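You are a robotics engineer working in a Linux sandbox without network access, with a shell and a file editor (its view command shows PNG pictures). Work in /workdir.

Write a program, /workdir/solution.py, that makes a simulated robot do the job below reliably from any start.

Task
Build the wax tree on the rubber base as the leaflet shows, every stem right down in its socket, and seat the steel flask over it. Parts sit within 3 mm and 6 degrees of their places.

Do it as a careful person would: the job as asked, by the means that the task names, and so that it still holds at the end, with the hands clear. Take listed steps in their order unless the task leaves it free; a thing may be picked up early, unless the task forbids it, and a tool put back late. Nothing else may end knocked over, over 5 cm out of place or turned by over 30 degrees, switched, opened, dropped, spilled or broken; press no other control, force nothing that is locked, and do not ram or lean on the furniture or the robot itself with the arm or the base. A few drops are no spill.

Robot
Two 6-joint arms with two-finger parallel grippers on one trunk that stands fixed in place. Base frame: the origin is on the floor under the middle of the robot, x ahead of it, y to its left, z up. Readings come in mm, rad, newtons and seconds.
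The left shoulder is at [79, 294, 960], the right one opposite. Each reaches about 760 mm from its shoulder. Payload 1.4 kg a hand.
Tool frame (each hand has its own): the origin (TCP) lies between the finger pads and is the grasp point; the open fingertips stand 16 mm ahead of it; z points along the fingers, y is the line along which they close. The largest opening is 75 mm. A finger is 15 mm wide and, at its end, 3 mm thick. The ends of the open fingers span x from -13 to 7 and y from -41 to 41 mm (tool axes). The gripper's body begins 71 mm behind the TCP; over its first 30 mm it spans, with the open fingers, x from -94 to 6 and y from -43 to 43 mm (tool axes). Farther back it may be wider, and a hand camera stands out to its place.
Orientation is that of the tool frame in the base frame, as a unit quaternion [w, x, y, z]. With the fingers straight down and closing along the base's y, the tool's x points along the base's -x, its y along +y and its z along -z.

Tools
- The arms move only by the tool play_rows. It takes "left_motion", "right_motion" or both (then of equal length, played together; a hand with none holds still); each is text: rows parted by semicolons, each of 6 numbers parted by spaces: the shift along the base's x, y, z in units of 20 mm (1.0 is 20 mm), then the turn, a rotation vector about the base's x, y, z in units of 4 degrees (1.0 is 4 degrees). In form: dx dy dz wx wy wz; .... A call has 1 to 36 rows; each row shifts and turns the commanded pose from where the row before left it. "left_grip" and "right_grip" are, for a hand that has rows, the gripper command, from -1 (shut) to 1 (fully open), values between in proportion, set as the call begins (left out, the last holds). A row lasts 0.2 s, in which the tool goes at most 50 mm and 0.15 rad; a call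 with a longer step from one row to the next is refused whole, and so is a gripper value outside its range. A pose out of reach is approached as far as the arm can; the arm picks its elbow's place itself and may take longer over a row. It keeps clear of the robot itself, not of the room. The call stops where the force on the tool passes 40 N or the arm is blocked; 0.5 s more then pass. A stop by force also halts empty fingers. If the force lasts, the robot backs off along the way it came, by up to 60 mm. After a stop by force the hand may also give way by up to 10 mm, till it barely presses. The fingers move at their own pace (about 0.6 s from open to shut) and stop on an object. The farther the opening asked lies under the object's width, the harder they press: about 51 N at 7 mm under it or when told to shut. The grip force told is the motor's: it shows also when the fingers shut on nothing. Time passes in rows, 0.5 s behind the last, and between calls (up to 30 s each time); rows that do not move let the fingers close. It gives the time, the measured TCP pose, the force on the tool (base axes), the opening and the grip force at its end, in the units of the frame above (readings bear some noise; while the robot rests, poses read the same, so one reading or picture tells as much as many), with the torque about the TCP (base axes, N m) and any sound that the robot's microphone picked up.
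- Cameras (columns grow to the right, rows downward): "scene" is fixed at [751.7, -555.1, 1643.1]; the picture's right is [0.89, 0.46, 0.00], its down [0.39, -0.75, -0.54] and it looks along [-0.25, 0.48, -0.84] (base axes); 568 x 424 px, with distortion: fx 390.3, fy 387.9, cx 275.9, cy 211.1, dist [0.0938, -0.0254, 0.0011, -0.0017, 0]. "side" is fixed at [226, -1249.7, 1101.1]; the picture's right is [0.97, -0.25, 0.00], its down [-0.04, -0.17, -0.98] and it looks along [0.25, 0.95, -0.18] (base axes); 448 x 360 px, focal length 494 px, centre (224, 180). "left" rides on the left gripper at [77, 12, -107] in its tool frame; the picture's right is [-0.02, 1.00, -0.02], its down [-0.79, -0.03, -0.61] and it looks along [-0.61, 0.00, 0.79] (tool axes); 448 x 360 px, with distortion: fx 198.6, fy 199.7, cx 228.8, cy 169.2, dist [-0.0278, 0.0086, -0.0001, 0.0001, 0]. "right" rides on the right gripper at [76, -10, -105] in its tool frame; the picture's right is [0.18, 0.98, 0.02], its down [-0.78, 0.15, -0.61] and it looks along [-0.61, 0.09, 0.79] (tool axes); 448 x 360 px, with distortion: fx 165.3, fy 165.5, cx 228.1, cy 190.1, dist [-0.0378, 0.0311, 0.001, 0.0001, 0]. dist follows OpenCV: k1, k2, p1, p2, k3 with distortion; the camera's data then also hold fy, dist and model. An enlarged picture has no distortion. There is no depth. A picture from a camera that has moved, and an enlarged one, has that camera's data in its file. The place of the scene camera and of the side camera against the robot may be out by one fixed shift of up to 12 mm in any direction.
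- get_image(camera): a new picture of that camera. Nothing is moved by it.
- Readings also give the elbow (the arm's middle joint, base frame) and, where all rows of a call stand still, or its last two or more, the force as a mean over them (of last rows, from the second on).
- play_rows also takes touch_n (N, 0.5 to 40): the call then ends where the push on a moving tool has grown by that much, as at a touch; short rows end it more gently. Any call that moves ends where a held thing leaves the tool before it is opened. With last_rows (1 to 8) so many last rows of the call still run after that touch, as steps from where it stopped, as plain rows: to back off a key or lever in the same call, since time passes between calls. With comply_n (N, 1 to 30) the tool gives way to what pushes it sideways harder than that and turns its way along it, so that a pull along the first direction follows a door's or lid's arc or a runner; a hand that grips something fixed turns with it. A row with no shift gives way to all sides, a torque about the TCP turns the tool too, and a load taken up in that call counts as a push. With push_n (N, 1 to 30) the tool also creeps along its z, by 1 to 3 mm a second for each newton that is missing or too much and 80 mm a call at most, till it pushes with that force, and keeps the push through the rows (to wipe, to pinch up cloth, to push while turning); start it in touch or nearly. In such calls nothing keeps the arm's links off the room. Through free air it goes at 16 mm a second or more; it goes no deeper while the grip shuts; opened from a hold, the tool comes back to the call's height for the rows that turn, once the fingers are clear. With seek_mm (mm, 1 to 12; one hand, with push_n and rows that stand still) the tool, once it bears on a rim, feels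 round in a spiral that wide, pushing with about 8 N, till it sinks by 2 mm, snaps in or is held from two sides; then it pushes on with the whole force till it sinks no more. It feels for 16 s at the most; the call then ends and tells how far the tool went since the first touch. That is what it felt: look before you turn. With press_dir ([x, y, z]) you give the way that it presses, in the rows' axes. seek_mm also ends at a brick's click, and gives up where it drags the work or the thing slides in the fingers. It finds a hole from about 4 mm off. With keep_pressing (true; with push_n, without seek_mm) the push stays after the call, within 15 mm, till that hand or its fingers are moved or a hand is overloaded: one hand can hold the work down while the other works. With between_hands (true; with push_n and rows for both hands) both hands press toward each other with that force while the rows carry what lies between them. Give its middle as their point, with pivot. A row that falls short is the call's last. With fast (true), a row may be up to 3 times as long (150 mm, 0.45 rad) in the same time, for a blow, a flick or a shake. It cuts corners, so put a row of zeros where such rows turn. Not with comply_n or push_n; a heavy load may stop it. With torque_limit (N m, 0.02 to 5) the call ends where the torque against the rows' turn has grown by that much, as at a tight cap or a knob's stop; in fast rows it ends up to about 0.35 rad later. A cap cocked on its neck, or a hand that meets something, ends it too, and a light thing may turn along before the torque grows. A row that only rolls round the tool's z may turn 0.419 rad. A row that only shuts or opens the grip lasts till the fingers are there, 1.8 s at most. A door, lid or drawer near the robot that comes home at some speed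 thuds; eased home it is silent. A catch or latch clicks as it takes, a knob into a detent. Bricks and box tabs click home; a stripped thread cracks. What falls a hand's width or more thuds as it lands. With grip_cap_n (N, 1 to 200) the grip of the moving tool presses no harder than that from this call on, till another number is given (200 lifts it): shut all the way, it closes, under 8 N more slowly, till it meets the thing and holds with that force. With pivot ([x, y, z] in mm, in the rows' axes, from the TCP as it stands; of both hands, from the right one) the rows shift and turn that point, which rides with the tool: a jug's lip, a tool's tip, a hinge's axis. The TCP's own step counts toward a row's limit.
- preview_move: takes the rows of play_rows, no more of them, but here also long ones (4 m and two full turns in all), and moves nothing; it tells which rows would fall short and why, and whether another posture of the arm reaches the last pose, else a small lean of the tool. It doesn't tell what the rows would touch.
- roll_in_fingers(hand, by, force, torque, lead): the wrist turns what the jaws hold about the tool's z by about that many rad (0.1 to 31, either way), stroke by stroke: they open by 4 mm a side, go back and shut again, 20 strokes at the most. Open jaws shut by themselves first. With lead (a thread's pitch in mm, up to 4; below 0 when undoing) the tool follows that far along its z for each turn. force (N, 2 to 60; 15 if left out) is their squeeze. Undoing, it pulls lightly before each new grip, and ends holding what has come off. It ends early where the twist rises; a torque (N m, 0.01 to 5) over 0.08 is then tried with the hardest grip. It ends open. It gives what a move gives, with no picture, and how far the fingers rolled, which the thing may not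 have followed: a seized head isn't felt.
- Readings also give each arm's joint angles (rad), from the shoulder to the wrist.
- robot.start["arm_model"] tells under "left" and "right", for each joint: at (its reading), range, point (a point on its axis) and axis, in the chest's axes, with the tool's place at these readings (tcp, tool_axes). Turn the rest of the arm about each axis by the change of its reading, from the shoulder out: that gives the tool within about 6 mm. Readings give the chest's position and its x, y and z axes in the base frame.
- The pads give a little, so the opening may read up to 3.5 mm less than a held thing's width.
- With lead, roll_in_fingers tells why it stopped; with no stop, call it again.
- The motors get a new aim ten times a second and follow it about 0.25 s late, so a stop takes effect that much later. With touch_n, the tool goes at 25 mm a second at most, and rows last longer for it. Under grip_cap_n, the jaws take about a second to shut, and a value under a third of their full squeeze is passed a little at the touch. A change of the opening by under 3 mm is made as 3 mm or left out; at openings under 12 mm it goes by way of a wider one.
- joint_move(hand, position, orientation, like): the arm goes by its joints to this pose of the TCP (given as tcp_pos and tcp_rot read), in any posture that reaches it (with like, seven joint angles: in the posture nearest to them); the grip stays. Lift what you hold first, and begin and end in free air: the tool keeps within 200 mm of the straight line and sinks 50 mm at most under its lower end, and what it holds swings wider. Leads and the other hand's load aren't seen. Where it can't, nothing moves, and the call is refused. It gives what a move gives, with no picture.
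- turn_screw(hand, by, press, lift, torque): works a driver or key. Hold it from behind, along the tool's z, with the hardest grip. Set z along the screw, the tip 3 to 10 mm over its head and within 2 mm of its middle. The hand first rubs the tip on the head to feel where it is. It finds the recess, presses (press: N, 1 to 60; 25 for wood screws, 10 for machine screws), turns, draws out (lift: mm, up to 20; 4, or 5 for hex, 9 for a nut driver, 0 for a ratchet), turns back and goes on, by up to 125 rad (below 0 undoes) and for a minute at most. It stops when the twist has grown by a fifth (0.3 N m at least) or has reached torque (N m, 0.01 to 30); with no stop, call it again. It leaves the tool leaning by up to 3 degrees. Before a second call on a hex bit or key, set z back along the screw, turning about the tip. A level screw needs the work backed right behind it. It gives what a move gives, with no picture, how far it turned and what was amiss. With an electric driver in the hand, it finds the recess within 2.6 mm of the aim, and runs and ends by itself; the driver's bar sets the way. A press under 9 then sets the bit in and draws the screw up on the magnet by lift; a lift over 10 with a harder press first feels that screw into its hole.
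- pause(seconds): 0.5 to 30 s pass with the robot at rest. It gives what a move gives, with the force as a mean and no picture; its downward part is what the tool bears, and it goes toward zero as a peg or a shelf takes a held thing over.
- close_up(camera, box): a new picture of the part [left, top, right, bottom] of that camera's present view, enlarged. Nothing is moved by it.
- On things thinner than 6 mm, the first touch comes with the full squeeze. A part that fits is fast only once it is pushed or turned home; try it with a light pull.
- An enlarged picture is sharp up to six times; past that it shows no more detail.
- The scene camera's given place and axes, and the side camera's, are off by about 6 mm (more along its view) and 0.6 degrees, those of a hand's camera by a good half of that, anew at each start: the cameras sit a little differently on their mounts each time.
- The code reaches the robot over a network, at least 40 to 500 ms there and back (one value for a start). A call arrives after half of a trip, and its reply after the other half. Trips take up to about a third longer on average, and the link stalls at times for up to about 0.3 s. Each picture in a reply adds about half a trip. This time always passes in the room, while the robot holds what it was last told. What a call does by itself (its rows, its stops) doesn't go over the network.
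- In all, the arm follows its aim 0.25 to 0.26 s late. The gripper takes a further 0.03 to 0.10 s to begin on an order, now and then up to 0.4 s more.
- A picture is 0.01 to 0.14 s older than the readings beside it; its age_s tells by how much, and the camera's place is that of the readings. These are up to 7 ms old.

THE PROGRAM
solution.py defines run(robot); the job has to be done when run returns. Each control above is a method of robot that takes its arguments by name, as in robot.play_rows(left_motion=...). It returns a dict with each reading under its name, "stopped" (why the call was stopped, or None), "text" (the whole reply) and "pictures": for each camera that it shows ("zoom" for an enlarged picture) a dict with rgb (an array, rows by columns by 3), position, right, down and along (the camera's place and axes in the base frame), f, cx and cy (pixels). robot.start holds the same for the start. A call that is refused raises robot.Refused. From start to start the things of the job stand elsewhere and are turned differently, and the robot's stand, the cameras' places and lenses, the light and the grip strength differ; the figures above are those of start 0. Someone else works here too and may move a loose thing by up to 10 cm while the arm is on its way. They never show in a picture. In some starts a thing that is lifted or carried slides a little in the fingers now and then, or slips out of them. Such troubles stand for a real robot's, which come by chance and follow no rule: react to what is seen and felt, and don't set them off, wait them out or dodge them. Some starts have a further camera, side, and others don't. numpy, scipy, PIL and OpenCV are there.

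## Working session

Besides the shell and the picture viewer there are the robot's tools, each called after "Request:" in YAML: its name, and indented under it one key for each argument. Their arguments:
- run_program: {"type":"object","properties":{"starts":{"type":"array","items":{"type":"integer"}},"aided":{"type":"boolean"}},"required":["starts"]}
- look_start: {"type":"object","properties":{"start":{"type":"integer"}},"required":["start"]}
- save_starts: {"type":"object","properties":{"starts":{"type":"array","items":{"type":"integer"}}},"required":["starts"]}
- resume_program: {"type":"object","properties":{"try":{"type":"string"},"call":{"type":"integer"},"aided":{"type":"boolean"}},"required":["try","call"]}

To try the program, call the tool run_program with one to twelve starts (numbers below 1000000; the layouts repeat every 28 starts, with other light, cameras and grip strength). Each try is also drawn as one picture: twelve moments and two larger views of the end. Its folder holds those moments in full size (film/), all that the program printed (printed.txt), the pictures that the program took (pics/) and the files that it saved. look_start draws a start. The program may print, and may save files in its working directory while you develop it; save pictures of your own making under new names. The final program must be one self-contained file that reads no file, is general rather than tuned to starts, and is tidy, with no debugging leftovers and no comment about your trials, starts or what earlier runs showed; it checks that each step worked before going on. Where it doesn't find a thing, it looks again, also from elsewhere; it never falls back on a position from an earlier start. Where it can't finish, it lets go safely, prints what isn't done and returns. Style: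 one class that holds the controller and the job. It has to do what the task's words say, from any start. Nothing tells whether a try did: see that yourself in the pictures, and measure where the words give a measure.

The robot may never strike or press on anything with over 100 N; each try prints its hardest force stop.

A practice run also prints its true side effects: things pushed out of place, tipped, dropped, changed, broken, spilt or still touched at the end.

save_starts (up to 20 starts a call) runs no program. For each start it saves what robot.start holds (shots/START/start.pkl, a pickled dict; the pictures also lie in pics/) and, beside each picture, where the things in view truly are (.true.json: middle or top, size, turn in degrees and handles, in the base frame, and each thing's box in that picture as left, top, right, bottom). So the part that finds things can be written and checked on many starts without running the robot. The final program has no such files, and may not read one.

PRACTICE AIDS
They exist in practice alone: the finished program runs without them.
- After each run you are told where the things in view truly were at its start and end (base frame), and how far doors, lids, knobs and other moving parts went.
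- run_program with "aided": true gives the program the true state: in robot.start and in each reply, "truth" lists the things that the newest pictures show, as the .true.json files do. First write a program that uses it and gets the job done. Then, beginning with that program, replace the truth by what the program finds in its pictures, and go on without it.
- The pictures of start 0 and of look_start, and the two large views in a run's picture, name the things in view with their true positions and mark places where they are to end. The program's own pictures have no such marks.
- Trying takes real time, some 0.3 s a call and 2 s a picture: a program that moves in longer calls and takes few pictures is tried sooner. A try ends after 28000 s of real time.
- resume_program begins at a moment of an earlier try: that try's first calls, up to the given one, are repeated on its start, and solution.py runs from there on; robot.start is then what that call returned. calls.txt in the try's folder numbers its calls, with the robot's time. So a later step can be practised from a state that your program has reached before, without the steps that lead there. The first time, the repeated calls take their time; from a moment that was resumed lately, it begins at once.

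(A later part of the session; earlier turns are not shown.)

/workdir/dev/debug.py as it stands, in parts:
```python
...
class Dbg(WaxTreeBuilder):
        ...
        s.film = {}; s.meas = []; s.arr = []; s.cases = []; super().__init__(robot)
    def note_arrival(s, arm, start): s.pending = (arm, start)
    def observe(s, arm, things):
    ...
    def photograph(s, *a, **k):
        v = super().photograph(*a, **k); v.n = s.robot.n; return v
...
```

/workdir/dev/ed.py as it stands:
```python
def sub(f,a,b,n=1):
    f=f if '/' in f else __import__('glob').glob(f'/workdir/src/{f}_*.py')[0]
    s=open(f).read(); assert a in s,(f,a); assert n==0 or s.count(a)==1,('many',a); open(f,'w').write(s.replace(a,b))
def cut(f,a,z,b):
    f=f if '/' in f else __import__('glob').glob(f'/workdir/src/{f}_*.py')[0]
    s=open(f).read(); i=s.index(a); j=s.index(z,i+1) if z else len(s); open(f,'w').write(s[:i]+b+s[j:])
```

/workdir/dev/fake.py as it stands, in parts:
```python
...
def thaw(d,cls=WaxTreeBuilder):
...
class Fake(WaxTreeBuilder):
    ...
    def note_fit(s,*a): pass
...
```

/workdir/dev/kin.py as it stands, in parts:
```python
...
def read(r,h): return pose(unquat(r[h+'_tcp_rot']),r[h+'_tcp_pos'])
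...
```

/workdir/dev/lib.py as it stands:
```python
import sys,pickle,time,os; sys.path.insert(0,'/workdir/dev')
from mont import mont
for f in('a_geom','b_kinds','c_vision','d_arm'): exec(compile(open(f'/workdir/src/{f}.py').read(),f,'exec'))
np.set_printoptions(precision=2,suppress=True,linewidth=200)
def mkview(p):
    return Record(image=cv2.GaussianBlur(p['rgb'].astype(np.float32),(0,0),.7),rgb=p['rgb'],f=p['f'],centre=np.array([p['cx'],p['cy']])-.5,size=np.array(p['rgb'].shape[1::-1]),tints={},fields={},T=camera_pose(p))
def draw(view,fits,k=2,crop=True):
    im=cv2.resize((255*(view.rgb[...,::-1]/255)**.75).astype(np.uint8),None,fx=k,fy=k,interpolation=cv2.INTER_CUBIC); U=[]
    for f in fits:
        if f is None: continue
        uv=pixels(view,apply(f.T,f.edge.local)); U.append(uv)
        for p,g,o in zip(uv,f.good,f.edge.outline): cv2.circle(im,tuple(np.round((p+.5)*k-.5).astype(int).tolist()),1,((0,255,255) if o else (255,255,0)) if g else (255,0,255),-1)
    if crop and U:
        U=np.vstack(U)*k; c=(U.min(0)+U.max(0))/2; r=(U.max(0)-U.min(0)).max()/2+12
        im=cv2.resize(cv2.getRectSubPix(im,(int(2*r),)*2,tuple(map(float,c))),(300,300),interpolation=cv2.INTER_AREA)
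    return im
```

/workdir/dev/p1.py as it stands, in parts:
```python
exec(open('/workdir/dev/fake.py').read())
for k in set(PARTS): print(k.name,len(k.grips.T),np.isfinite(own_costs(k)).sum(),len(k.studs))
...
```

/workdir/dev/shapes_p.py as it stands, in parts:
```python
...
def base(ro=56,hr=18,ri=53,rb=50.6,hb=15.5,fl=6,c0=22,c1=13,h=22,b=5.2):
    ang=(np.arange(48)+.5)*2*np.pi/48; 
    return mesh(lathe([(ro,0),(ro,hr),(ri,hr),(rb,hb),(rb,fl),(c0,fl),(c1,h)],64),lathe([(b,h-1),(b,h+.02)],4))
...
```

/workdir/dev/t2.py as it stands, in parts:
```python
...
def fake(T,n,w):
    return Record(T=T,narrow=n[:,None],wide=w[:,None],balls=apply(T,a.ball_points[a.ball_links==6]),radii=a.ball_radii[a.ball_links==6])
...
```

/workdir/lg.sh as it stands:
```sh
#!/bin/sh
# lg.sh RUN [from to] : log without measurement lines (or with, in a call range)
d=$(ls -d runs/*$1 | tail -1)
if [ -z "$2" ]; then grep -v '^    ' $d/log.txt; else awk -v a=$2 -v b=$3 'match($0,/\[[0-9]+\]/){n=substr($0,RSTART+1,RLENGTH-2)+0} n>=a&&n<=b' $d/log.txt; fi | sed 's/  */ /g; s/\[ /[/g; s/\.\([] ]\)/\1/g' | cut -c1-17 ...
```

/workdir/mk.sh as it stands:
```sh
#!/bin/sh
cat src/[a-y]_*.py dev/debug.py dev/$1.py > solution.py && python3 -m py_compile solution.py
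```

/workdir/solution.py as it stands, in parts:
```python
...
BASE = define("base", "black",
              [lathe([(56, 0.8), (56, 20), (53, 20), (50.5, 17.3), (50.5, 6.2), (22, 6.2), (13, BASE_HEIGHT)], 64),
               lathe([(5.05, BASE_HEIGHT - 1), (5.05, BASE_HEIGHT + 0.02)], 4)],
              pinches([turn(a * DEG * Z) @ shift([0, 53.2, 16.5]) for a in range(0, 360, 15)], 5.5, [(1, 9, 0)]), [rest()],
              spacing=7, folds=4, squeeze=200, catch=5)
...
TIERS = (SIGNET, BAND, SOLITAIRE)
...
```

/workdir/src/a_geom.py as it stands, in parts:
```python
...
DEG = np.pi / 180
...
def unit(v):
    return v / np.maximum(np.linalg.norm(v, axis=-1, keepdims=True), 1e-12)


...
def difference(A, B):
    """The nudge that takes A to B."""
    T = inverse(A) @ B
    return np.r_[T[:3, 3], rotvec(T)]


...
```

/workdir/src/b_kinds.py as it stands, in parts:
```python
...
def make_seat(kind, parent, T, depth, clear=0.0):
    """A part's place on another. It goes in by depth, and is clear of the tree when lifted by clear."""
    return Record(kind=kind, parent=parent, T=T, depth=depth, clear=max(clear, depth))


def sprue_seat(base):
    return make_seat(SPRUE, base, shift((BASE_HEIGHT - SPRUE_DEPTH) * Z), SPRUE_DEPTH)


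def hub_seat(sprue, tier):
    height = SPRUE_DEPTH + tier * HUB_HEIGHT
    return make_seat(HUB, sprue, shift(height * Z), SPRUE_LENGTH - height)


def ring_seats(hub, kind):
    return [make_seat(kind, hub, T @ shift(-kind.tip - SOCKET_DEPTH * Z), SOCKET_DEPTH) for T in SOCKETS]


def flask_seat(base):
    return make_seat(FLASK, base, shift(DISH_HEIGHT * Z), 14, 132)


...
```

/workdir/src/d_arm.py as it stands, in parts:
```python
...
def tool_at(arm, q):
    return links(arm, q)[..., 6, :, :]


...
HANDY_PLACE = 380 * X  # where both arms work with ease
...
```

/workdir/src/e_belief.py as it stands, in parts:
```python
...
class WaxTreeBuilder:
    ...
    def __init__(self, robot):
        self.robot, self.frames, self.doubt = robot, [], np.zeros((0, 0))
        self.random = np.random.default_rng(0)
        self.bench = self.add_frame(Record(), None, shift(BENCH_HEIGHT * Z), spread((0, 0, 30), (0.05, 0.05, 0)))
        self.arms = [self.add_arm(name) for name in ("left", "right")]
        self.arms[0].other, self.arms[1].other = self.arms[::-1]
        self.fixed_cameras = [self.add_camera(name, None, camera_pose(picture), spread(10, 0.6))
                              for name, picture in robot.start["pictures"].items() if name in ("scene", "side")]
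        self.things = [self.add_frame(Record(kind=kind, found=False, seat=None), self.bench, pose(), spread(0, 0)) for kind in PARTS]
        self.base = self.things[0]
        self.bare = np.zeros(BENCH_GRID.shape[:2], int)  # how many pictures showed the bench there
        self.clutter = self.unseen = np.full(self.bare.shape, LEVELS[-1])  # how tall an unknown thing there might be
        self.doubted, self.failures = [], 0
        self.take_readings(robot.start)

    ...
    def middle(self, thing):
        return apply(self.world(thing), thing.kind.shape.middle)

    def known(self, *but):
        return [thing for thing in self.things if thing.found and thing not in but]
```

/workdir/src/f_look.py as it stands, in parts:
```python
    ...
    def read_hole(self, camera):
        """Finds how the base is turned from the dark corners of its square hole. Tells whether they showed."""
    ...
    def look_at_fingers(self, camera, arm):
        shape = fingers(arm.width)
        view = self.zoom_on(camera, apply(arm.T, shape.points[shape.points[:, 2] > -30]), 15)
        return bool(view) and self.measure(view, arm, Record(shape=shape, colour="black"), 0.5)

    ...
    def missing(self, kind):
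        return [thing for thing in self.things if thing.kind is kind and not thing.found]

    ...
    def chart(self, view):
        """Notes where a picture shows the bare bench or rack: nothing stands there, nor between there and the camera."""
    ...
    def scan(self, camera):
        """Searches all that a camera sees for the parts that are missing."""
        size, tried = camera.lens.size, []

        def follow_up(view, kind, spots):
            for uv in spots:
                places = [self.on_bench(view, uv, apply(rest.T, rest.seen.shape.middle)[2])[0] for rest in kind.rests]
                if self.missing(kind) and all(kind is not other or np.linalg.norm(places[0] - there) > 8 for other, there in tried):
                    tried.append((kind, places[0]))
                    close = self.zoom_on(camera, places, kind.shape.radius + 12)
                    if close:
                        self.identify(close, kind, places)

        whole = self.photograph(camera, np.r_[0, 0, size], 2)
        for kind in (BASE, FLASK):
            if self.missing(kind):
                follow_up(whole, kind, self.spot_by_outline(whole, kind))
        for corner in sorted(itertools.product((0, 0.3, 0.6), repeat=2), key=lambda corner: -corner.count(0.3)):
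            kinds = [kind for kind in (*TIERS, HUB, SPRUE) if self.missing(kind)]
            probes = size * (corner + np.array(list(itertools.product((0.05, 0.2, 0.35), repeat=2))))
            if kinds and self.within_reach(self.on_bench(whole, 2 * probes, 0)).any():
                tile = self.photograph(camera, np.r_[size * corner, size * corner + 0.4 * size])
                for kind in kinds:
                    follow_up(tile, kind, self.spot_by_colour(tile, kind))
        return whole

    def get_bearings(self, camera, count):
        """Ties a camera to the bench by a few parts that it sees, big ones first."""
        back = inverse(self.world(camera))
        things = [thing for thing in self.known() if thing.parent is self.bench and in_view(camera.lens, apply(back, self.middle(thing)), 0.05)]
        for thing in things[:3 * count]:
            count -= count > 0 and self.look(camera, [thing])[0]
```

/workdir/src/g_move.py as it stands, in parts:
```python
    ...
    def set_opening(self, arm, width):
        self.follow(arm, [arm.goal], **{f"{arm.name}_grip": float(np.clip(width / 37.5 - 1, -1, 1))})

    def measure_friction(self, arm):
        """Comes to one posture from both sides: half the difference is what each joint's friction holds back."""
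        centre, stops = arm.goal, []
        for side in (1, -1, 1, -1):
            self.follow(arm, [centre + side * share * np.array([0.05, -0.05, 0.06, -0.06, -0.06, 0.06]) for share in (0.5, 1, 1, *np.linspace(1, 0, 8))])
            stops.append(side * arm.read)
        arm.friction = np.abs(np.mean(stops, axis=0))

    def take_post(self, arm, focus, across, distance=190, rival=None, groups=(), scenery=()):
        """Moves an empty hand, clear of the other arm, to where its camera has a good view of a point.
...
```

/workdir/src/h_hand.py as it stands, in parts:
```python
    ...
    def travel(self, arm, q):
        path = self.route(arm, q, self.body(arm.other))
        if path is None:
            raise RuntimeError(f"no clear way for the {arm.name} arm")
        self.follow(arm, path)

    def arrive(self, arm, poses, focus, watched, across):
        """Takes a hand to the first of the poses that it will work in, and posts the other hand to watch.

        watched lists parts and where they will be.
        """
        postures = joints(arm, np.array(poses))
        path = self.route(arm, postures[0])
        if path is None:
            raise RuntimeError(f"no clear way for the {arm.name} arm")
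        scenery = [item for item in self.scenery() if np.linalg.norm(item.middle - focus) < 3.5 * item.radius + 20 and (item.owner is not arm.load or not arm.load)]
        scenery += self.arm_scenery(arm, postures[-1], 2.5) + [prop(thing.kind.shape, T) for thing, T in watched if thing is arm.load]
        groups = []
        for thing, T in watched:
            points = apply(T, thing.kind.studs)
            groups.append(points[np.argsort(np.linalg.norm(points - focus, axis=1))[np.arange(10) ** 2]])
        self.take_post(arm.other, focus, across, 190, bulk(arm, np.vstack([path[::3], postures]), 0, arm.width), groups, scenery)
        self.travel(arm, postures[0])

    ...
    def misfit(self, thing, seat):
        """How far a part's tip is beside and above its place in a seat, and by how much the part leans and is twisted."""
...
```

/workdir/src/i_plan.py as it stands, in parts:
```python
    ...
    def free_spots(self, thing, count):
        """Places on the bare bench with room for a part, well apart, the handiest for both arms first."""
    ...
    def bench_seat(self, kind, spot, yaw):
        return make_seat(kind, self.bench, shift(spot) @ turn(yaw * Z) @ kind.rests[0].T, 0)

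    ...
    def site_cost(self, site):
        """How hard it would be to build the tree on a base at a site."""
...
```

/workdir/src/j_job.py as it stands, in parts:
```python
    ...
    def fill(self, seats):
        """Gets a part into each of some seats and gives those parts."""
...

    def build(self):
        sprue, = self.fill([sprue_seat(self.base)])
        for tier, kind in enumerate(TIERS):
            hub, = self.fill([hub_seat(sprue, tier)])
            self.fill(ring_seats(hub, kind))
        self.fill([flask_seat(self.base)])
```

View /workdir/v/a.png

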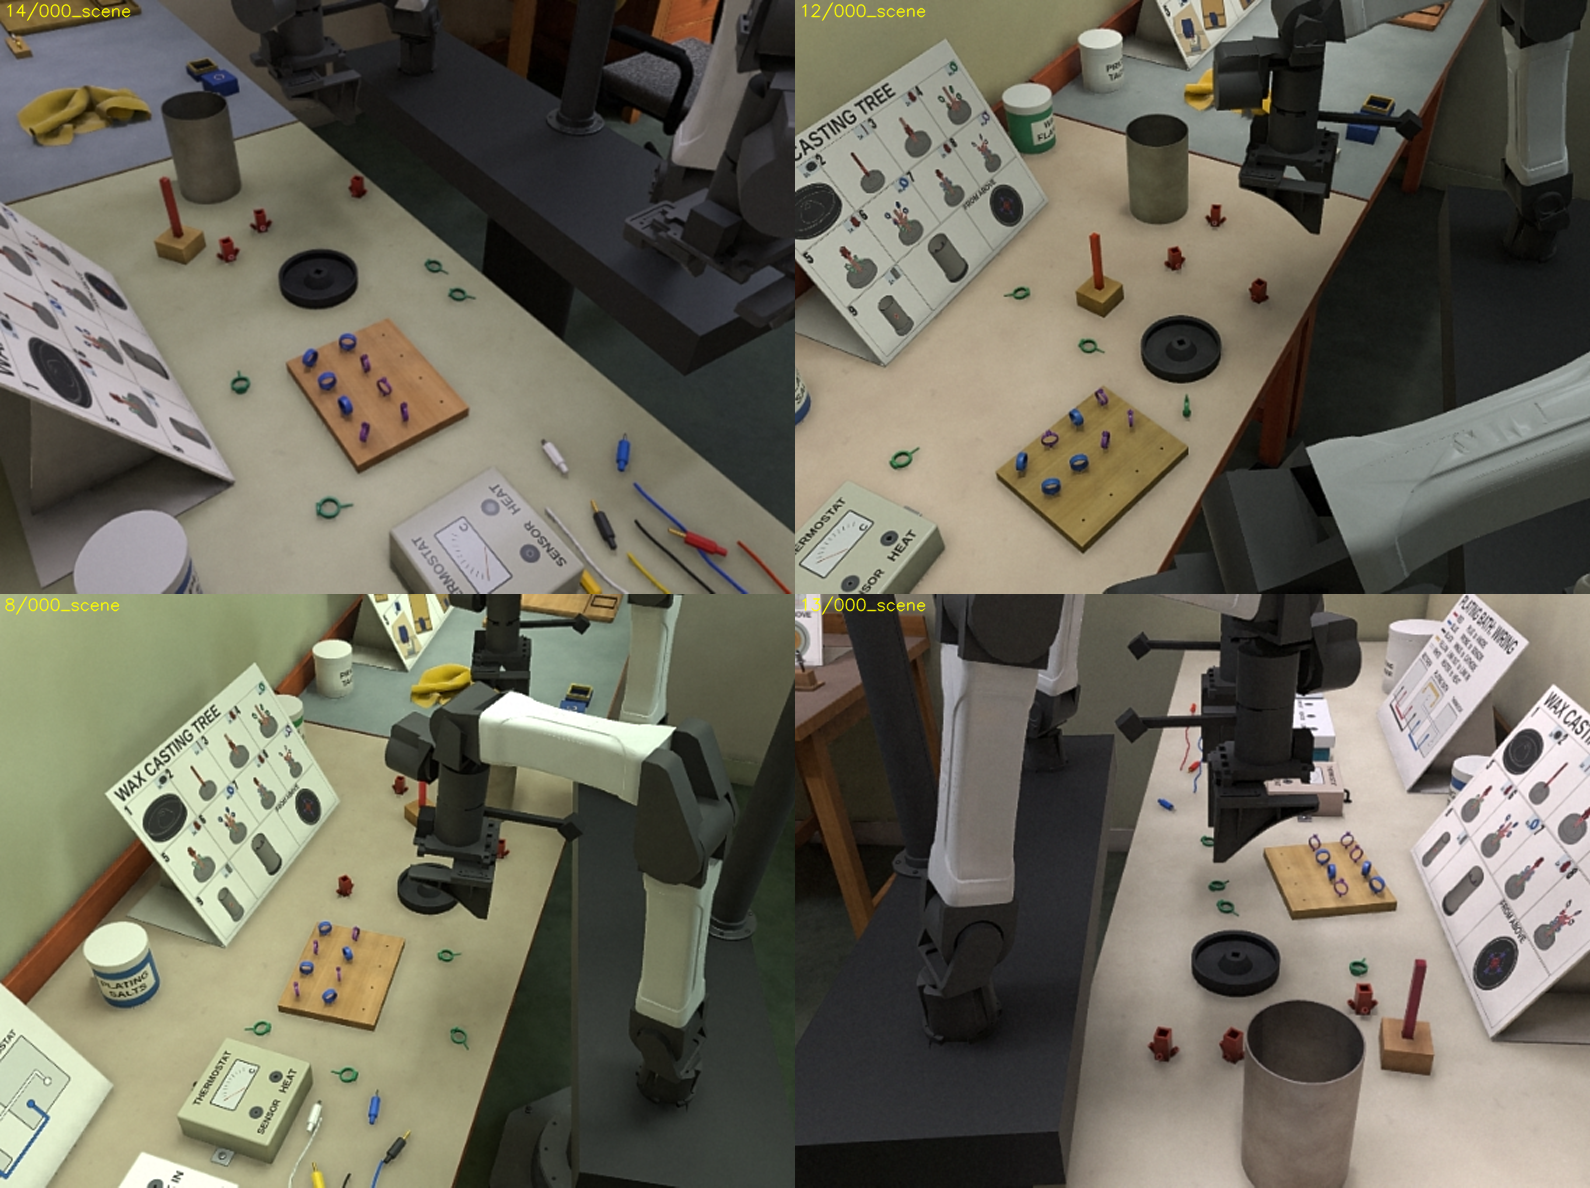

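```bash
cd /workdir && python3 - <<'EOF'
exec(open('/workdir/dev/ed.py').read())
sub('f','''        whole = self.photograph(camera, np.r_[0, 0, size], 2)
''','''        self.get_bearings(camera, 3)
        whole = self.photograph(camera, np.r_[0, 0, size], 2)
''')
sub('f','''        return whole
''','''        self.chart(whole)
''')
sub('f','''"""Searches all that a camera sees for the parts that are missing."""''','''"""Searches all that a camera sees for the parts that are missing, and charts the bench."""''')
sub('e','''for name, picture in robot.start["pictures"].items() if name in ("scene", "side")]''','''for name, picture in sorted(robot.start["pictures"].items()) if name in ("scene", "side")]''')
cut('j','    def build(self):','','''    def tour(self, thorough):
        """Searches the bench with the hands' cameras from several places; unless thorough, only till all parts are found."""
        for (aside, slant), (arm, side) in itertools.product(((300, 0.3), (50, 0.8)), zip(self.arms, (1, -1))):
            if not arm.load and (thorough or len(self.known()) < len(self.things)):
                ahead = np.mean([HANDY_PLACE] + [self.middle(thing) for thing in self.known()], axis=0)[0]
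                with contextlib.suppress(RuntimeError):
                    self.take_post(arm, self.bench.T[:3, 3] + [ahead, side * aside, 0], unit(np.array([-0.25, side * slant, 1])), 330)
                    self.scan(arm.camera)
                    self.travel(arm, arm.home)

    def survey(self):
        """Gets to know the arms, the parts and the free room on the bench."""
        self.scan(self.fixed_cameras[0])
        for arm in self.arms:
            self.look_at_fingers(arm.camera, arm)
            self.scan(arm.camera)
            self.measure_friction(arm)
            self.set_opening(arm, 20)
            self.look_at_fingers(arm.camera, arm)
        self.tour(True)

    def find_base_turn(self):
        for arm in sorted(self.arms, key=lambda arm: np.linalg.norm(arm.foot - self.middle(self.base))) * 2:
            self.take_post(arm, self.middle(self.base), Z)
            found = self.read_hole(arm.camera)
            self.travel(arm, arm.home)
            if found:
                return
        raise RuntimeError("the hole in the base does not show")

    def site_base(self):
        """Moves the base to where the hands get at all sides of the tree, unless they do so already."""
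        sites = [self.bench_seat(BASE, spot, yaw * DEG) for spot in self.free_spots(self.base, 6) for yaw in range(0, 90, 15)]
        best = min(sites, key=self.site_cost)
        log("site", self.base.T[:2, 3], self.site_cost(make_seat(BASE, self.bench, self.base.T, 0)), best.T[:2, 3], self.site_cost(best), np.round(self.note, 1))  # DEV
        if self.site_cost(best) + 5 < self.site_cost(make_seat(BASE, self.bench, self.base.T, 0)):
            self.fill([best])

    def build(self):
        self.site_base()
        sprue, = self.fill([sprue_seat(self.base)])
        for tier, kind in enumerate(TIERS):
            hub, = self.fill([hub_seat(sprue, tier)])
            self.fill(ring_seats(hub, kind))
        self.fill([flask_seat(self.base)])
''')
sub('dev/debug.py','''    def note_arrival(s, arm, start)''','''    def note_fit(s, arm, thing, seat):
        m = s.misfit(thing, seat).all; log(f'  fit [{s.robot.n}]', m[:3].round(1), (m[3:]/DEG).round(1), 'F', np.round(s.reply[arm.name+'_ft_force']), 'lag', difference(tool_at(arm, arm.goal), arm.T)[:3].round(1))
    def note_arrival(s, arm, start)''')
EOF
cat > dev/p2.py <<'EOF'
exec(open('/workdir/dev/fake.py').read())
import collections
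L=[]
def log(*a):
    L.append(a)
    if VERB: print(*a,flush=True)
VERB=len(sys.argv)>2
for n in sys.argv[1].split(','):
    L.clear(); b=thaw(sorted(glob.glob(f'runs/*_start{n}/state.pkl'))[-1][:-10],Fake); t=time.time()
    try: b.build(); r='ok'
    except Exception as e: r=repr(e) if isinstance(e,RuntimeError) else traceback.format_exc()
    c=collections.Counter(a[0] for a in L if a[0].isupper())
    print(n,r,dict(c),'calls',b.robot.n,'rows',getattr(b,'rows',0),'t',round(time.time()-t),*[a for a in L if a[0]=='site'][0][1:],[str(a[1]) for a in L if a[0]=='TROUBLE'],flush=True)
EOF
export OMP_NUM_THREADS=1 OPENBLAS_NUM_THREADS=1; python3 dev/p2.py 14 v 2>&1 | grep -v dock | cut -c1-170 | head -120
```

```text
site [411.94   9.81] 32.20206920725409 [345.   0.] 22.111012207554612 [2.2 5.5 3.6 3.7 3.7 3.6]
costs [[4.0]]
PICK base [412.  10. 742.] right 5.5 [ 0.97  0.26 -0.   -0.    0.   -1.    1.   53.2  25.5 ]
  closed 5.5 0
  in hand [-0. -0.  0.  0. -0.  0.]
  direct 1.368154580210971 passing inf
SET base [345.    -0.   730.72] right
costs [[3.0]]
PICK sprue [ 555. -162.  800.] right 9.9 [ 0.87 -0.   -0.5  -0.5   0.   -0.87 33.    0.   63.62]
  closed 9.899999999999999 0
  in hand [ 0. -0.  0. -0. -0. -0.]
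  direct 1.0970158780017991 passing inf
INSERT sprue right [ 0. -0.  1.]
costs [[7.0], [7.0], [7.0]]
PICK hub [ 431. -154.  748.] left 16.1 [ 0.77 -0.   -0.64 -0.64  0.   -0.77 19.   -0.   30.45]
  closed 16.1 0
  in hand [ 0. -0.  0.  0.  0. -0.]
  direct 4.490057813298894 passing inf
INSERT hub left [ 0. -0.  1.]
costs [[22.0, 23.0, 22.0, 38.0], [43.0, 43.0, 43.0, 43.0], [23.0, 23.0, 22.0, 22.0], [43.0, 23.0, 24.0, 23.0]]
PICK signet ring [248.  71. 734.] right 22.9 [-0.34  0.   -0.94  0.94 -0.   -0.34  4.5   0.   13.3 ]
  closed 22.9 0
  in hand [-0.  0.  0.  0.  0. -0.]
  direct inf passing 16.94364279539408
PASS [ 0.14 -1.09  1.22  0.86  0.65  1.12] (np.float64(8.6), 33, array([ 515.16, -103.5 ,  997.36])) 10.8 [-0.   -1.    0.   -0.17 -0.   -0.98  3.   -0.   21.  ]
  closed 10.799999999999997 0
  in hand [ 0. -0.  0. -0. -0.  0.]
  direct 1.5365108900992945 passing inf
INSERT signet ring left [0.41 0.41 0.82]
costs [[25.0, 24.0, 43.0], [23.0, 22.0, 22.0], [23.0, 24.0, 23.0]]
PICK signet ring [578. 130. 734.] left 22.9 [ 0.17  0.   -0.98  0.9  -0.41  0.16 -1.5  -0.   12.5 ]
  closed 22.9 0
  in hand [-0.  0.  0. -0.  0.  0.]
  direct inf passing 17.874318205699065
PASS [-0.88 -1.05  1.7  -0.5   0.52 -1.77] (np.float64(8.1), 84, array([ 470.91, -125.38, 1006.64])) 10.8 [-0. -1.  0. -0. -0. -1.  4. -0. 18.]
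  closed 10.799999999999997 0
  in hand [0. 0. 0. 0. 0. 0.]
  direct 1.6733870199812815 passing inf
INSERT signet ring right [ 0.41 -0.41  0.82]
costs [[25.0, 24.0], [23.0, 24.0]]
PICK signet ring [557. 346. 734.] left 22.9 [-0.34 -0.   -0.94 -0.94  0.    0.34  1.5  -0.   13.  ]
  closed 22.9 0
  in hand [-0. -0.  0. -0.  0.  0.]
  direct inf passing 17.698321175726665
PASS [-0.42 -1.13  1.15  0.88 -0.64  1.39] (np.float64(9.5), 79, array([ 512.07,   26.64, 1007.39])) 10.8 [-0.    1.   -0.   -0.17  0.   -0.98  3.    0.   21.  ]
  closed 10.799999999999997 0
  in hand [ 0.  0.  0.  0. -0.  0.]
  direct 1.634596687886699 passing inf
INSERT signet ring right [-0.41  0.41  0.82]
costs [[24.0]]
PICK signet ring [252. 140. 734.] right 22.9 [-0.5   0.   -0.87  0.87  0.   -0.5   4.5  -0.   13.3 ]
  closed 22.9 0
  in hand [-0.  0.  0.  0.  0. -0.]
  direct inf passing 21.236214826409856
PASS [ 0.23 -1.15  1.52  0.86  0.43  1.23] (np.float64(12.0), 10, array([442.34, -98.13, 910.52])) 10.8 [-0.   -1.    0.   -0.17 -0.   -0.98  3.   -0.   21.  ]
  closed 10.799999999999997 0
  in hand [ 0. -0.  0. -0. -0.  0.]
  direct 1.6355692405966604 passing inf
INSERT signet ring left [-0.41 -0.41  0.82]
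costs [[7.0], [7.0]]
PICK hub [ 502. -109.  748.] right 16.1 [-0.    1.   -0.   -0.64  0.   -0.77 19.    0.   30.45]
  closed 16.1 0
  in hand [-0.  0. -0.  0.  0.  0.]
  direct 4.421856121786172 passing inf
INSERT hub right [ 0. -0.  1.]
costs [[4.0, 4.0, 4.0, 15.0], [4.0, 5.0, 4.0, 14.0], [4.0, 5.0, 4.0, 14.0], [4.0, 4.0, 4.0, 14.0]]
PICK wide band [496. 208. 755.] left 7.9 [-0.   -1.    0.   -0.17 -0.   -0.98  5.   -0.   14.  ]
  closed 7.899999999999999 0
  in hand [ 0.  0.  0. -0. -0.  0.]
  direct 1.7080619786510827 passing inf
INSERT wide band left [0.41 0.41 0.82]
costs [[4.0, 4.0, 15.0], [5.0, 4.0, 14.0], [4.0, 4.0, 14.0]]
PICK wide band [445. 163. 756.] left 7.9 [-0.   -1.    0.   -0.17 -0.   -0.98  5.   -0.   14.  ]
  closed 7.899999999999999 0
  in hand [ 0. -0.  0. -0.  0. -0.]
  direct 1.8193872577879595 passing inf
INSERT wide band left [-0.41 -0.41  0.82]
costs [[5.0, 14.0], [4.0, 14.0]]
PICK wide band [496. 252. 755.] left 7.9 [-0. -1.  0. -0. -0. -1. -0. -0. 15.]
  closed 7.899999999999999 0
  in hand [-0.  0.  0.  0.  0.  0.]
  direct 1.7427758022228672 passing inf
INSERT wide band left [-0.41  0.41  0.82]
costs [[14.0]]
PICK wide band [497. 164. 755.] left 7.9 [-0.    1.   -0.   -0.64  0.   -0.77  5.    0.   14.  ]
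  closed 7.899999999999999 0
  in hand [-0.  0. -0.  0. -0.  0.]
  direct 11.87493811823791 passing inf
INSERT wide band left [ 0.41 -0.41  0.82]
costs [[6.0]]
PICK hub [ 255. -163.  748.] left 16.1 [-0.   -1.    0.   -0.5  -0.   -0.87 15.   -0.   33.25]
  closed 16.1 0
  in hand [ 0. -0. -0.  0. -0.  0.]
  direct 3.9390582005437134 passing inf
INSERT hub left [ 0. -0.  1.]
costs [[5.0, 5.0, 10.0, 5.0], [5.0, 5.0, 11.0, 5.0], [5.0, 5.0, 11.0, 5.0], [6.0, 5.0, 10.0, 5.0]]
PICK solitaire [442. 251. 757.] left 6.7 [-0.   -1.    0.   -0.34  0.   -0.94  5.   -0.   14.  ]
14 Traceback (most recent call last):
  File "/workdir/dev/p2.py", line 10, in <module>
    try: b.build(); r='ok'
         ~~~~~~~^^
  File "cls", line 915, in build
  File "cls", line 856, in fill
  File "cls", line 819, in fetch
  File "cls", line 564, in pick
  File "cls", line 504, in arrive
IndexError: index 81 is out of bounds for axis 0 with size 79
 {'PICK': 14, 'SET': 1, 'INSERT': 12, 'PASS': 4} calls 478 rows 3130 t 39 [411.94   9.81] 32.20206920725409 [345.   0.] 22.111012207554612 [2.2 5.5 3.6 3.7 3.7 3.6] []
```

```bash
cd /workdir && python3 - <<'EOF'
exec(open('/workdir/dev/ed.py').read())
sub('h','np.arange(10) ** 2','np.arange(9) ** 2')
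EOF
cat > dev/x6.py <<'EOF'
def main(b):
    b.survey(); b.find_base_turn()
    log('missing',[t.kind.name for t in b.things if not t.found])
    b.build()
EOF
./mk.sh x6; export OMP_NUM_THREADS=1 OPENBLAS_NUM_THREADS=1; (python3 dev/p2.py 0,1,3,6,10,12 > /tmp/pa.txt 2>&1 &) ; (python3 dev/p2.py 14,17,18,21,24,25 > /tmp/pb.txt 2>&1 &); sleep 1
```

```text
(no output)
```

Request:
run_program:
  starts: [14,8,13]

```text
start 14: the program ran to its end; ended at 469 s after 247 calls; force stops 0; side effects: tree signet3 broken; tree signet3 is still touched; picture: runs/023_start14/film.png
truly, at the start (base frame, mm): rubber sprue base middle [418.0, 10.0, 745.0], turned -54.0 degrees; square wax sprue middle [561.0, -162.0, 802.0], turned 125.0 degrees; wax sprue hub middle [261.0, -162.0, 751.0], turned -144.0 degrees; signet ring pattern middle [259.0, 140.0, 737.0], turned 47.0 degrees; signet ring pattern middle [584.0, 129.0, 737.0], turned 165.0 degrees; signet ring pattern middle [255.0, 71.0, 737.0], turned 24.0 degrees; signet ring pattern middle [564.0, 345.0, 737.0], turned 70.0 degrees; wax sprue hub middle [507.0, -110.0, 751.0], turned 178.0 degrees; wide band pattern middle [502.0, 252.0, 758.0], turned -84.0 degrees; wide band pattern middle [502.0, 208.0, 758.0], turned 168.0 degrees; wide band pattern middle [503.0, 164.0, 758.0], turned -157.0 degrees; wide band pattern middle [451.0, 163.0, 758.0], turned -31.0 degrees; wax sprue hub middle [437.0, -154.0, 751.0], turned -101.0 degrees; solitaire pattern middle [501.0, 296.0, 759.0], turned 36.0 degrees; solitaire pattern middle [449.0, 295.0, 759.0], turned 76.0 degrees; solitaire pattern middle [450.0, 251.0, 759.0], turned -70.0 degrees
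truly, at the end (base frame, mm): rubber sprue base middle [372.0, 40.0, 745.0], turned -45.0 degrees; square wax sprue middle [372.0, 40.0, 800.0], turned -135.0 degrees; wax sprue hub middle [261.0, -162.0, 751.0], turned -144.0 degrees; signet ring pattern middle [259.0, 140.0, 737.0], turned 47.0 degrees; signet ring pattern middle [584.0, 129.0, 737.0], turned 165.0 degrees; signet ring pattern middle [255.0, 71.0, 737.0], turned 24.0 degrees; signet ring pattern middle [356.0, -107.0, 762.0], turned 57.0 degrees; wax sprue hub middle [372.0, 40.0, 773.0], turned -135.0 degrees; wide band pattern middle [502.0, 252.0, 758.0], turned -84.0 degrees; wide band pattern middle [502.0, 208.0, 758.0], turned 168.0 degrees; wide band pattern middle [503.0, 164.0, 758.0], turned -157.0 degrees; wide band pattern middle [451.0, 163.0, 758.0], turned -31.0 degrees; wax sprue hub middle [437.0, -154.0, 751.0], turned -101.0 degrees; solitaire pattern middle [501.0, 296.0, 759.0], turned 36.0 degrees; solitaire pattern middle [449.0, 295.0, 759.0], turned 76.0 degrees; solitaire pattern middle [450.0, 251.0, 759.0], turned -70.0 degrees
RuntimeError: gave up
calls 247 time 522 wait 445

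start 8: the program ran to its end; ended at 473 s after 296 calls; force stops 0; side effects: tree trunk is still touched; picture: runs/023_start8/film.png
truly, at the start (base frame, mm): rubber sprue base middle [401.0, -113.0, 753.0], turned -24.0 degrees; square wax sprue middle [441.0, -312.0, 811.0], turned 134.0 degrees; wax sprue hub middle [496.0, -392.0, 759.0], turned -97.0 degrees; signet ring pattern middle [348.0, 31.0, 746.0], turned 113.0 degrees; signet ring pattern middle [471.0, 276.0, 746.0], turned -98.0 degrees; signet ring pattern middle [314.0, 192.0, 746.0], turned 40.0 degrees; signet ring pattern middle [613.0, 218.0, 746.0], turned -82.0 degrees; wax sprue hub middle [286.0, -228.0, 759.0], turned -90.0 degrees; wide band pattern middle [514.0, 164.0, 767.0], turned -140.0 degrees; wide band pattern middle [552.0, 28.0, 767.0], turned 26.0 degrees; wide band pattern middle [505.0, 77.0, 767.0], turned 130.0 degrees; wide band pattern middle [561.0, 115.0, 767.0], turned 10.0 degrees; wax sprue hub middle [545.0, -89.0, 759.0], turned 45.0 degrees; solitaire pattern middle [566.0, 159.0, 767.0], turned -66.0 degrees; solitaire pattern middle [501.0, 33.0, 767.0], turned 74.0 degrees; solitaire pattern middle [557.0, 71.0, 767.0], turned 96.0 degrees
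truly, at the end (base frame, mm): rubber sprue base middle [386.0, -45.0, 753.0], turned -44.0 degrees; square wax sprue middle [387.0, -46.0, 861.0], turned -170.0 degrees; wax sprue hub middle [496.0, -392.0, 759.0], turned -97.0 degrees; signet ring pattern middle [348.0, 31.0, 746.0], turned 113.0 degrees; signet ring pattern middle [471.0, 276.0, 746.0], turned -98.0 degrees; signet ring pattern middle [314.0, 192.0, 746.0], turned 40.0 degrees; signet ring pattern middle [613.0, 218.0, 746.0], turned -82.0 degrees; wax sprue hub middle [286.0, -228.0, 759.0], turned -90.0 degrees; wide band pattern middle [514.0, 164.0, 767.0], turned -140.0 degrees; wide band pattern middle [552.0, 28.0, 767.0], turned 26.0 degrees; wide band pattern middle [505.0, 77.0, 767.0], turned 130.0 degrees; wide band pattern middle [561.0, 115.0, 767.0], turned 10.0 degrees; wax sprue hub middle [545.0, -89.0, 759.0], turned 45.0 degrees; solitaire pattern middle [566.0, 159.0, 767.0], turned -66.0 degrees; solitaire pattern middle [501.0, 33.0, 767.0], turned 74.0 degrees; solitaire pattern middle [557.0, 71.0, 767.0], turned 96.0 degrees
RuntimeError: gave up
calls 296 time 562 wait 493

start 13: the program ran to its end; ended at 379 s after 267 calls; force stops 0; side effects: tree signet0 broken; tree signet0 is still touched; picture: runs/023_start13/film.png
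truly, at the start (base frame, mm): rubber sprue base middle [335.0, -91.0, 753.0], turned -17.0 degrees; square wax sprue middle [504.0, -250.0, 810.0], turned 169.0 degrees; wax sprue hub middle [319.0, -245.0, 759.0], turned -127.0 degrees; signet ring pattern middle [324.0, 232.0, 745.0], turned -134.0 degrees; signet ring pattern middle [337.0, 38.0, 745.0], turned -139.0 degrees; signet ring pattern middle [492.0, -97.0, 745.0], turned -31.0 degrees; signet ring pattern middle [329.0, 105.0, 745.0], turned -48.0 degrees; wax sprue hub middle [476.0, -176.0, 759.0], turned 88.0 degrees; wide band pattern middle [542.0, 92.0, 766.0], turned 59.0 degrees; wide band pattern middle [485.0, 131.0, 766.0], turned 176.0 degrees; wide band pattern middle [490.0, 87.0, 766.0], turned -87.0 degrees; wide band pattern middle [546.0, 49.0, 766.0], turned 140.0 degrees; wax sprue hub middle [243.0, -239.0, 759.0], turned -107.0 degrees; solitaire pattern middle [495.0, 43.0, 767.0], turned 145.0 degrees; solitaire pattern middle [537.0, 136.0, 767.0], turned 16.0 degrees; solitaire pattern middle [481.0, 174.0, 767.0], turned 135.0 degrees
truly, at the end (base frame, mm): rubber sprue base middle [376.0, -44.0, 753.0], turned 43.0 degrees; square wax sprue middle [376.0, -44.0, 808.0], turned 133.0 degrees; wax sprue hub middle [319.0, -245.0, 759.0], turned -127.0 degrees; signet ring pattern middle [316.0, 124.0, 949.0], turned -90.0 degrees; signet ring pattern middle [337.0, 38.0, 745.0], turned -139.0 degrees; signet ring pattern middle [492.0, -97.0, 745.0], turned -31.0 degrees; signet ring pattern middle [329.0, 105.0, 745.0], turned -48.0 degrees; wax sprue hub middle [376.0, -44.0, 781.0], turned 43.0 degrees; wide band pattern middle [542.0, 92.0, 766.0], turned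 59.0 degrees; wide band pattern middle [485.0, 131.0, 766.0], turned 176.0 degrees; wide band pattern middle [490.0, 87.0, 766.0], turned -87.0 degrees; wide band pattern middle [546.0, 49.0, 766.0], turned 140.0 degrees; wax sprue hub middle [243.0, -239.0, 759.0], turned -107.0 degrees; solitaire pattern middle [495.0, 43.0, 767.0], turned 145.0 degrees; solitaire pattern middle [537.0, 136.0, 767.0], turned 16.0 degrees; solitaire pattern middle [481.0, 174.0, 767.0], turned 135.0 degrees
AttributeError: 'NoneType' object has no attribute 'kind'
calls 267 time 470 wait 411
```

```bash
cd /workdir && cat /tmp/pa.txt /tmp/pb.txt | cut -c1-330; ./lg.sh 023_start14
```

```text
0 RuntimeError('gave up') {'PICK': 18, 'SET': 2, 'INSERT': 16, 'PASS': 4, 'TROUBLE': 3} calls 626 rows 4063 t 40 [617.58 -42.96] 132.21768147798946 [425. -20.] 27.72251794447908 [2.2 5.2 3.7 3.3 3.8 9.5] ['no hand can take a flask', 'no hand can take a flask', 'no hand can take a flask']
1 ok {'PICK': 18, 'SET': 1, 'INSERT': 17, 'PASS': 4} calls 641 rows 4080 t 61 [413.26 -62.88] 32.95581069499573 [355.   0.] 22.343290698455384 [2.2 5.4 3.7 3.7 3.7 3.7] []
3 ok {'PICK': 18, 'INSERT': 17, 'PASS': 4, 'SET': 1} calls 642 rows 4056 t 49 [404.9   29.67] 26.881394596173912 [365.  30.] 22.31305723379568 [2.2 5.3 3.7 3.9 3.5 3.7] []
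6 ok {'PICK': 19, 'SET': 2, 'INSERT': 17, 'PASS': 4} calls 664 rows 3921 t 78 [496.91  40.42] 39.116029735046325 [ 340. -120.] 23.873597468235157 [2.2 5.1 3.8 3.5 5.7 3.6] []
10 ok {'PICK': 19, 'SET': 2, 'INSERT': 17, 'PASS': 4} calls 665 rows 4187 t 49 [424.84  43.2 ] 32.76562812723533 [400.  15.] 23.77466231931025 [2.2 5.3 4.3 3.9 3.7 4.5] []
12 RuntimeError('gave up') {'PICK': 4, 'SET': 1, 'INSERT': 3, 'PASS': 1, 'TROUBLE': 3} calls 148 rows 938 t 13 [ 497.93 -100.48] 46.50376121750611 [455. -90.] 32.64624105238606 [ 2.2  5.   3.9  3.7  3.8 14.1] ['no hand can take a signet ring', 'no hand can take a signet ring', 'no hand can take a signet ring']
14 ok {'PICK': 18, 'SET': 1, 'INSERT': 17, 'PASS': 4} calls 640 rows 4087 t 45 [411.94   9.81] 32.20206920725409 [345.   0.] 22.111012207554612 [2.2 5.5 3.6 3.7 3.7 3.6] []
17 RuntimeError('gave up') {'PICK': 6, 'SET': 2, 'INSERT': 4, 'PASS': 2, 'TROUBLE': 3} calls 218 rows 1224 t 37 [ 595.04 -150.88] 131.08838987367096 [390. -25.] 23.883921877726348 [2.2 5.3 4.9 3.6 4.  4. ] ['no hand can take a signet ring', 'no hand can take a signet ring', 'no hand can take a signet ring']
18 RuntimeError('gave up') {'PICK': 6, 'SET': 1, 'INSERT': 5, 'PASS': 3, 'TROUBLE': 3} calls 242 rows 1681 t 23 [496.84 -92.77] 49.38182100746032 [395. -55.] 23.456925136315718 [2.2 5.2 4.6 3.5 4.1 3.9] ['no hand can take a signet ring', 'no hand can take a signet ring', 'no hand can take a signet ring']
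21 ok {'PICK': 19, 'SET': 2, 'INSERT': 17, 'PASS': 4} calls 664 rows 4203 t 62 [477.17  59.11] 40.056376529374994 [340.  40.] 22.864463231550104 [2.2 5.3 3.5 4.2 3.6 4. ] []
24 RuntimeError('gave up') {'PICK': 15, 'SET': 1, 'INSERT': 14, 'PASS': 4, 'TROUBLE': 3} calls 534 rows 3175 t 54 [691.11  12.79] 146.19505334495204 [400.  20.] 27.189236897402868 [2.2 5.2 7.6 3.9 3.6 4.6] ['no hand can take a solitaire', 'no hand can take a solitaire', 'no hand can take a solitaire']
25 RuntimeError('gave up') {'PICK': 13, 'SET': 2, 'INSERT': 11, 'PASS': 4, 'TROUBLE': 3} calls 472 rows 2972 t 39 [586.99 -82.49] 97.88967842480162 [370.  85.] 23.168342684807527 [2.2 5.2 3.8 4.3 3.4 4.3] ['no hand can take a hub', 'no hand can take a hub', 'no hand can take a hub']
 hole 0.5033723375142685 -0.05429646329734491
missing []
site [411.32 8.9 ] 32.20126976473556 [365 40] 22.497479794363528 [2.2 5.3 3.7 4.2 3.5 3.7]
costs [[4.0]]
PICK base [411 9 743] left 5.5 [0.5 -0.87 -0 -0 -0 -1 1 53.2 25.5 ]
 dock [101] [1.8 -1.61 1.31] [0.19 0.49 0.09]
 closed 5.9 50.2
 in hand [2.03 -0.11 1.53 -0.1 0.49 -1.15]
 direct 1.463046769171294 passing inf
SET base [365 40 731.7] left
costs [[3.0]]
PICK sprue [554 -164 801] right 9.9 [0.87 -0 -0.5 -0.5 0 -0.87 33 0 63.62]
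 dock [128] [-1.31 -0.95 -0.15] [-0.05 -0.25 0.45]
 dock [131] [-1.13 0.32 -0.76] [0.11 -0.16 0.25]
 closed 9.2 24.5
 in hand [0.7 0.03 -0.61 0.43 0.57 0.71]
 direct 1.0042051767158218 passing inf
INSERT sprue right [0 -0 1]
 fit [139] [-2.6 3.1 35.6] [0.4 0.7 0.1] F [1 -0 1] lag [3.7 -2 1.3]
 fit [142] [-0.6 -0.1 17.3] [-0.1 -0.1 -0.3] F [0 -1 1] lag [0.4 -0.9 0.8]
 fit [145] [-0.2 0.1 14.1] [0 -0.2 0 ] F [-0 -0 2] lag [-1.3 -0.7 -2.4]
 fit [149] [-0.1 0.1 9.6] [0.3 -0 0.1] F [1 0 0] lag [-0.5 -0.2 -0.4]
 fit [153] [-0.1 0.1 -0.2] [0.1 -0 0.1] F [0 0 1] lag [-1.3 -0.2 -1.6]
 fit [158] [0 -0.1 0 ] [0.1 -0.2 0.5] F [0 3 -1] lag [1.9 -0.2 1.7]
costs [[7.0], [7.0], [6.0]]
PICK hub [501 -112 749] right 16.1 [-0 1 -0 -0.64 0 -0.77 19 0 30.45]
 dock [166] [-3.82 2.59 -0.32] [-0.48 -0.03 -0.08]
 dock [169] [-1.12 0.19 0.53] [-0.25 0.01 -0.17]
 closed 15.9 7.0
 in hand [-2.35 0.03 0.47 0.13 -0.27 0.4 ]
 direct 4.729590748862662 passing inf
INSERT hub right [0.01 -0 1 ]
 fit [177] [-5 0.9 123.8] [-0.3 0.3 0.2] F [0 -0 2] lag [4.8 0.9 -0.5]
 fit [180] [-0.2 -0.1 106.5] [-0.3 0.3 -0.4] F [-0 -0 -0] lag [0.2 -0.4 0.3]
 fit [183] [0.1 -0.3 100 ] [-0.5 0.4 -0.4] F [-0 0 2] lag [-0.4 -1 0.3]
 fit [186] [0.1 -0.3 79.2] [-0.7 -0 0 ] F [-0 1 1] lag [0.4 -1.6 0.6]
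 fit [189] [0.1 -0.3 60 ] [-0 0.1 -0 ] F [-1 0 1] lag [-0.5 -0.9 -0.3]
 fit [192] [0.1 -0.3 40.4] [-0.3 -0.3 0 ] F [-0 0 0] lag [-0.5 -0.6 0.2]
 fit [195] [0.3 -0.3 20.8] [-0.1 -0.2 0.3] F [-0 1 2] lag [-0.6 -0.3 -0.4]
 fit [198] [0.2 -0.1 0.7] [0 -0.7 0 ] F [0 1 -0] lag [0.1 -0 -0.1]
 fit [201] [0.1 -0.2 0.5] [0.1 0 0.1] F [-1 -1 2] lag [-1.9 -0 -1.7]
 fit [206] [0.3 -0.3 0.3] [0.1 -0.3 -0.2] F [0 1 -0] lag [1.4 1.1 -0.2]
costs [[24.0, 24.0, 24.0, 36.0], [24.0, 24.0, 23.0, 35.0], [23.0, 23.0, 22.0, 23.0], [34.0, 22.0, 21.0, 21.0]]
PICK signet ring [559 343 736] left 22.9 [-0.5 -0 -0.87 -0.85 -0.21 0.49 4.5 -0 13.3 ]
 dock [215] [1.62 1.45 -3 ] [-0.52 0.1 -0.13]
 dock [218] [-0.01 0.54 -1.95] [-0.36 -0.01 0.05]
 dock [221] [-1.01 0.87 -1.33] [-0.07 0.28 -0.27]
[222] !! ["left joints allow a turn about the tool's z of: [1.745, -2.269]", 'heard: crack']
 closed 14.4 16.7
 in hand [-1.8 0.08 -0.52 0.37 0.49 1.01]
 direct inf passing inf
SET signet ring [325 -75 737.02] left
TROUBLE the signet ring is not where it was
 direct inf passing inf
SET signet ring [360 -110 737.02] left
TROUBLE the signet ring is not where it was
 direct inf passing inf
SET signet ring [360 -110 737.02] left
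TROUBLE the signet ring is not where it was
Traceback (most recent call last):
 File "solution.py", line 1656, in fill
 File "solution.py", line 1632, in deliver
 File "solution.py", line 1594, in relay
 File "solution.py", line 1401, in set_down
 File "solution.py", line 1754, in observe
 File "solution.py", line 1316, in observe
RuntimeError: the signet ring is not where it was

During handling of the above exception, another exception occurred:

Traceback (most recent call last):
 File "solution.py", line 1786, in run
 File "solution.py", line 1796, in main
 File "solution.py", line 1718, in build
 File "solution.py", line 1663, in fill
 File "solution.py", line 1670, in recover
RuntimeError: gave up
```

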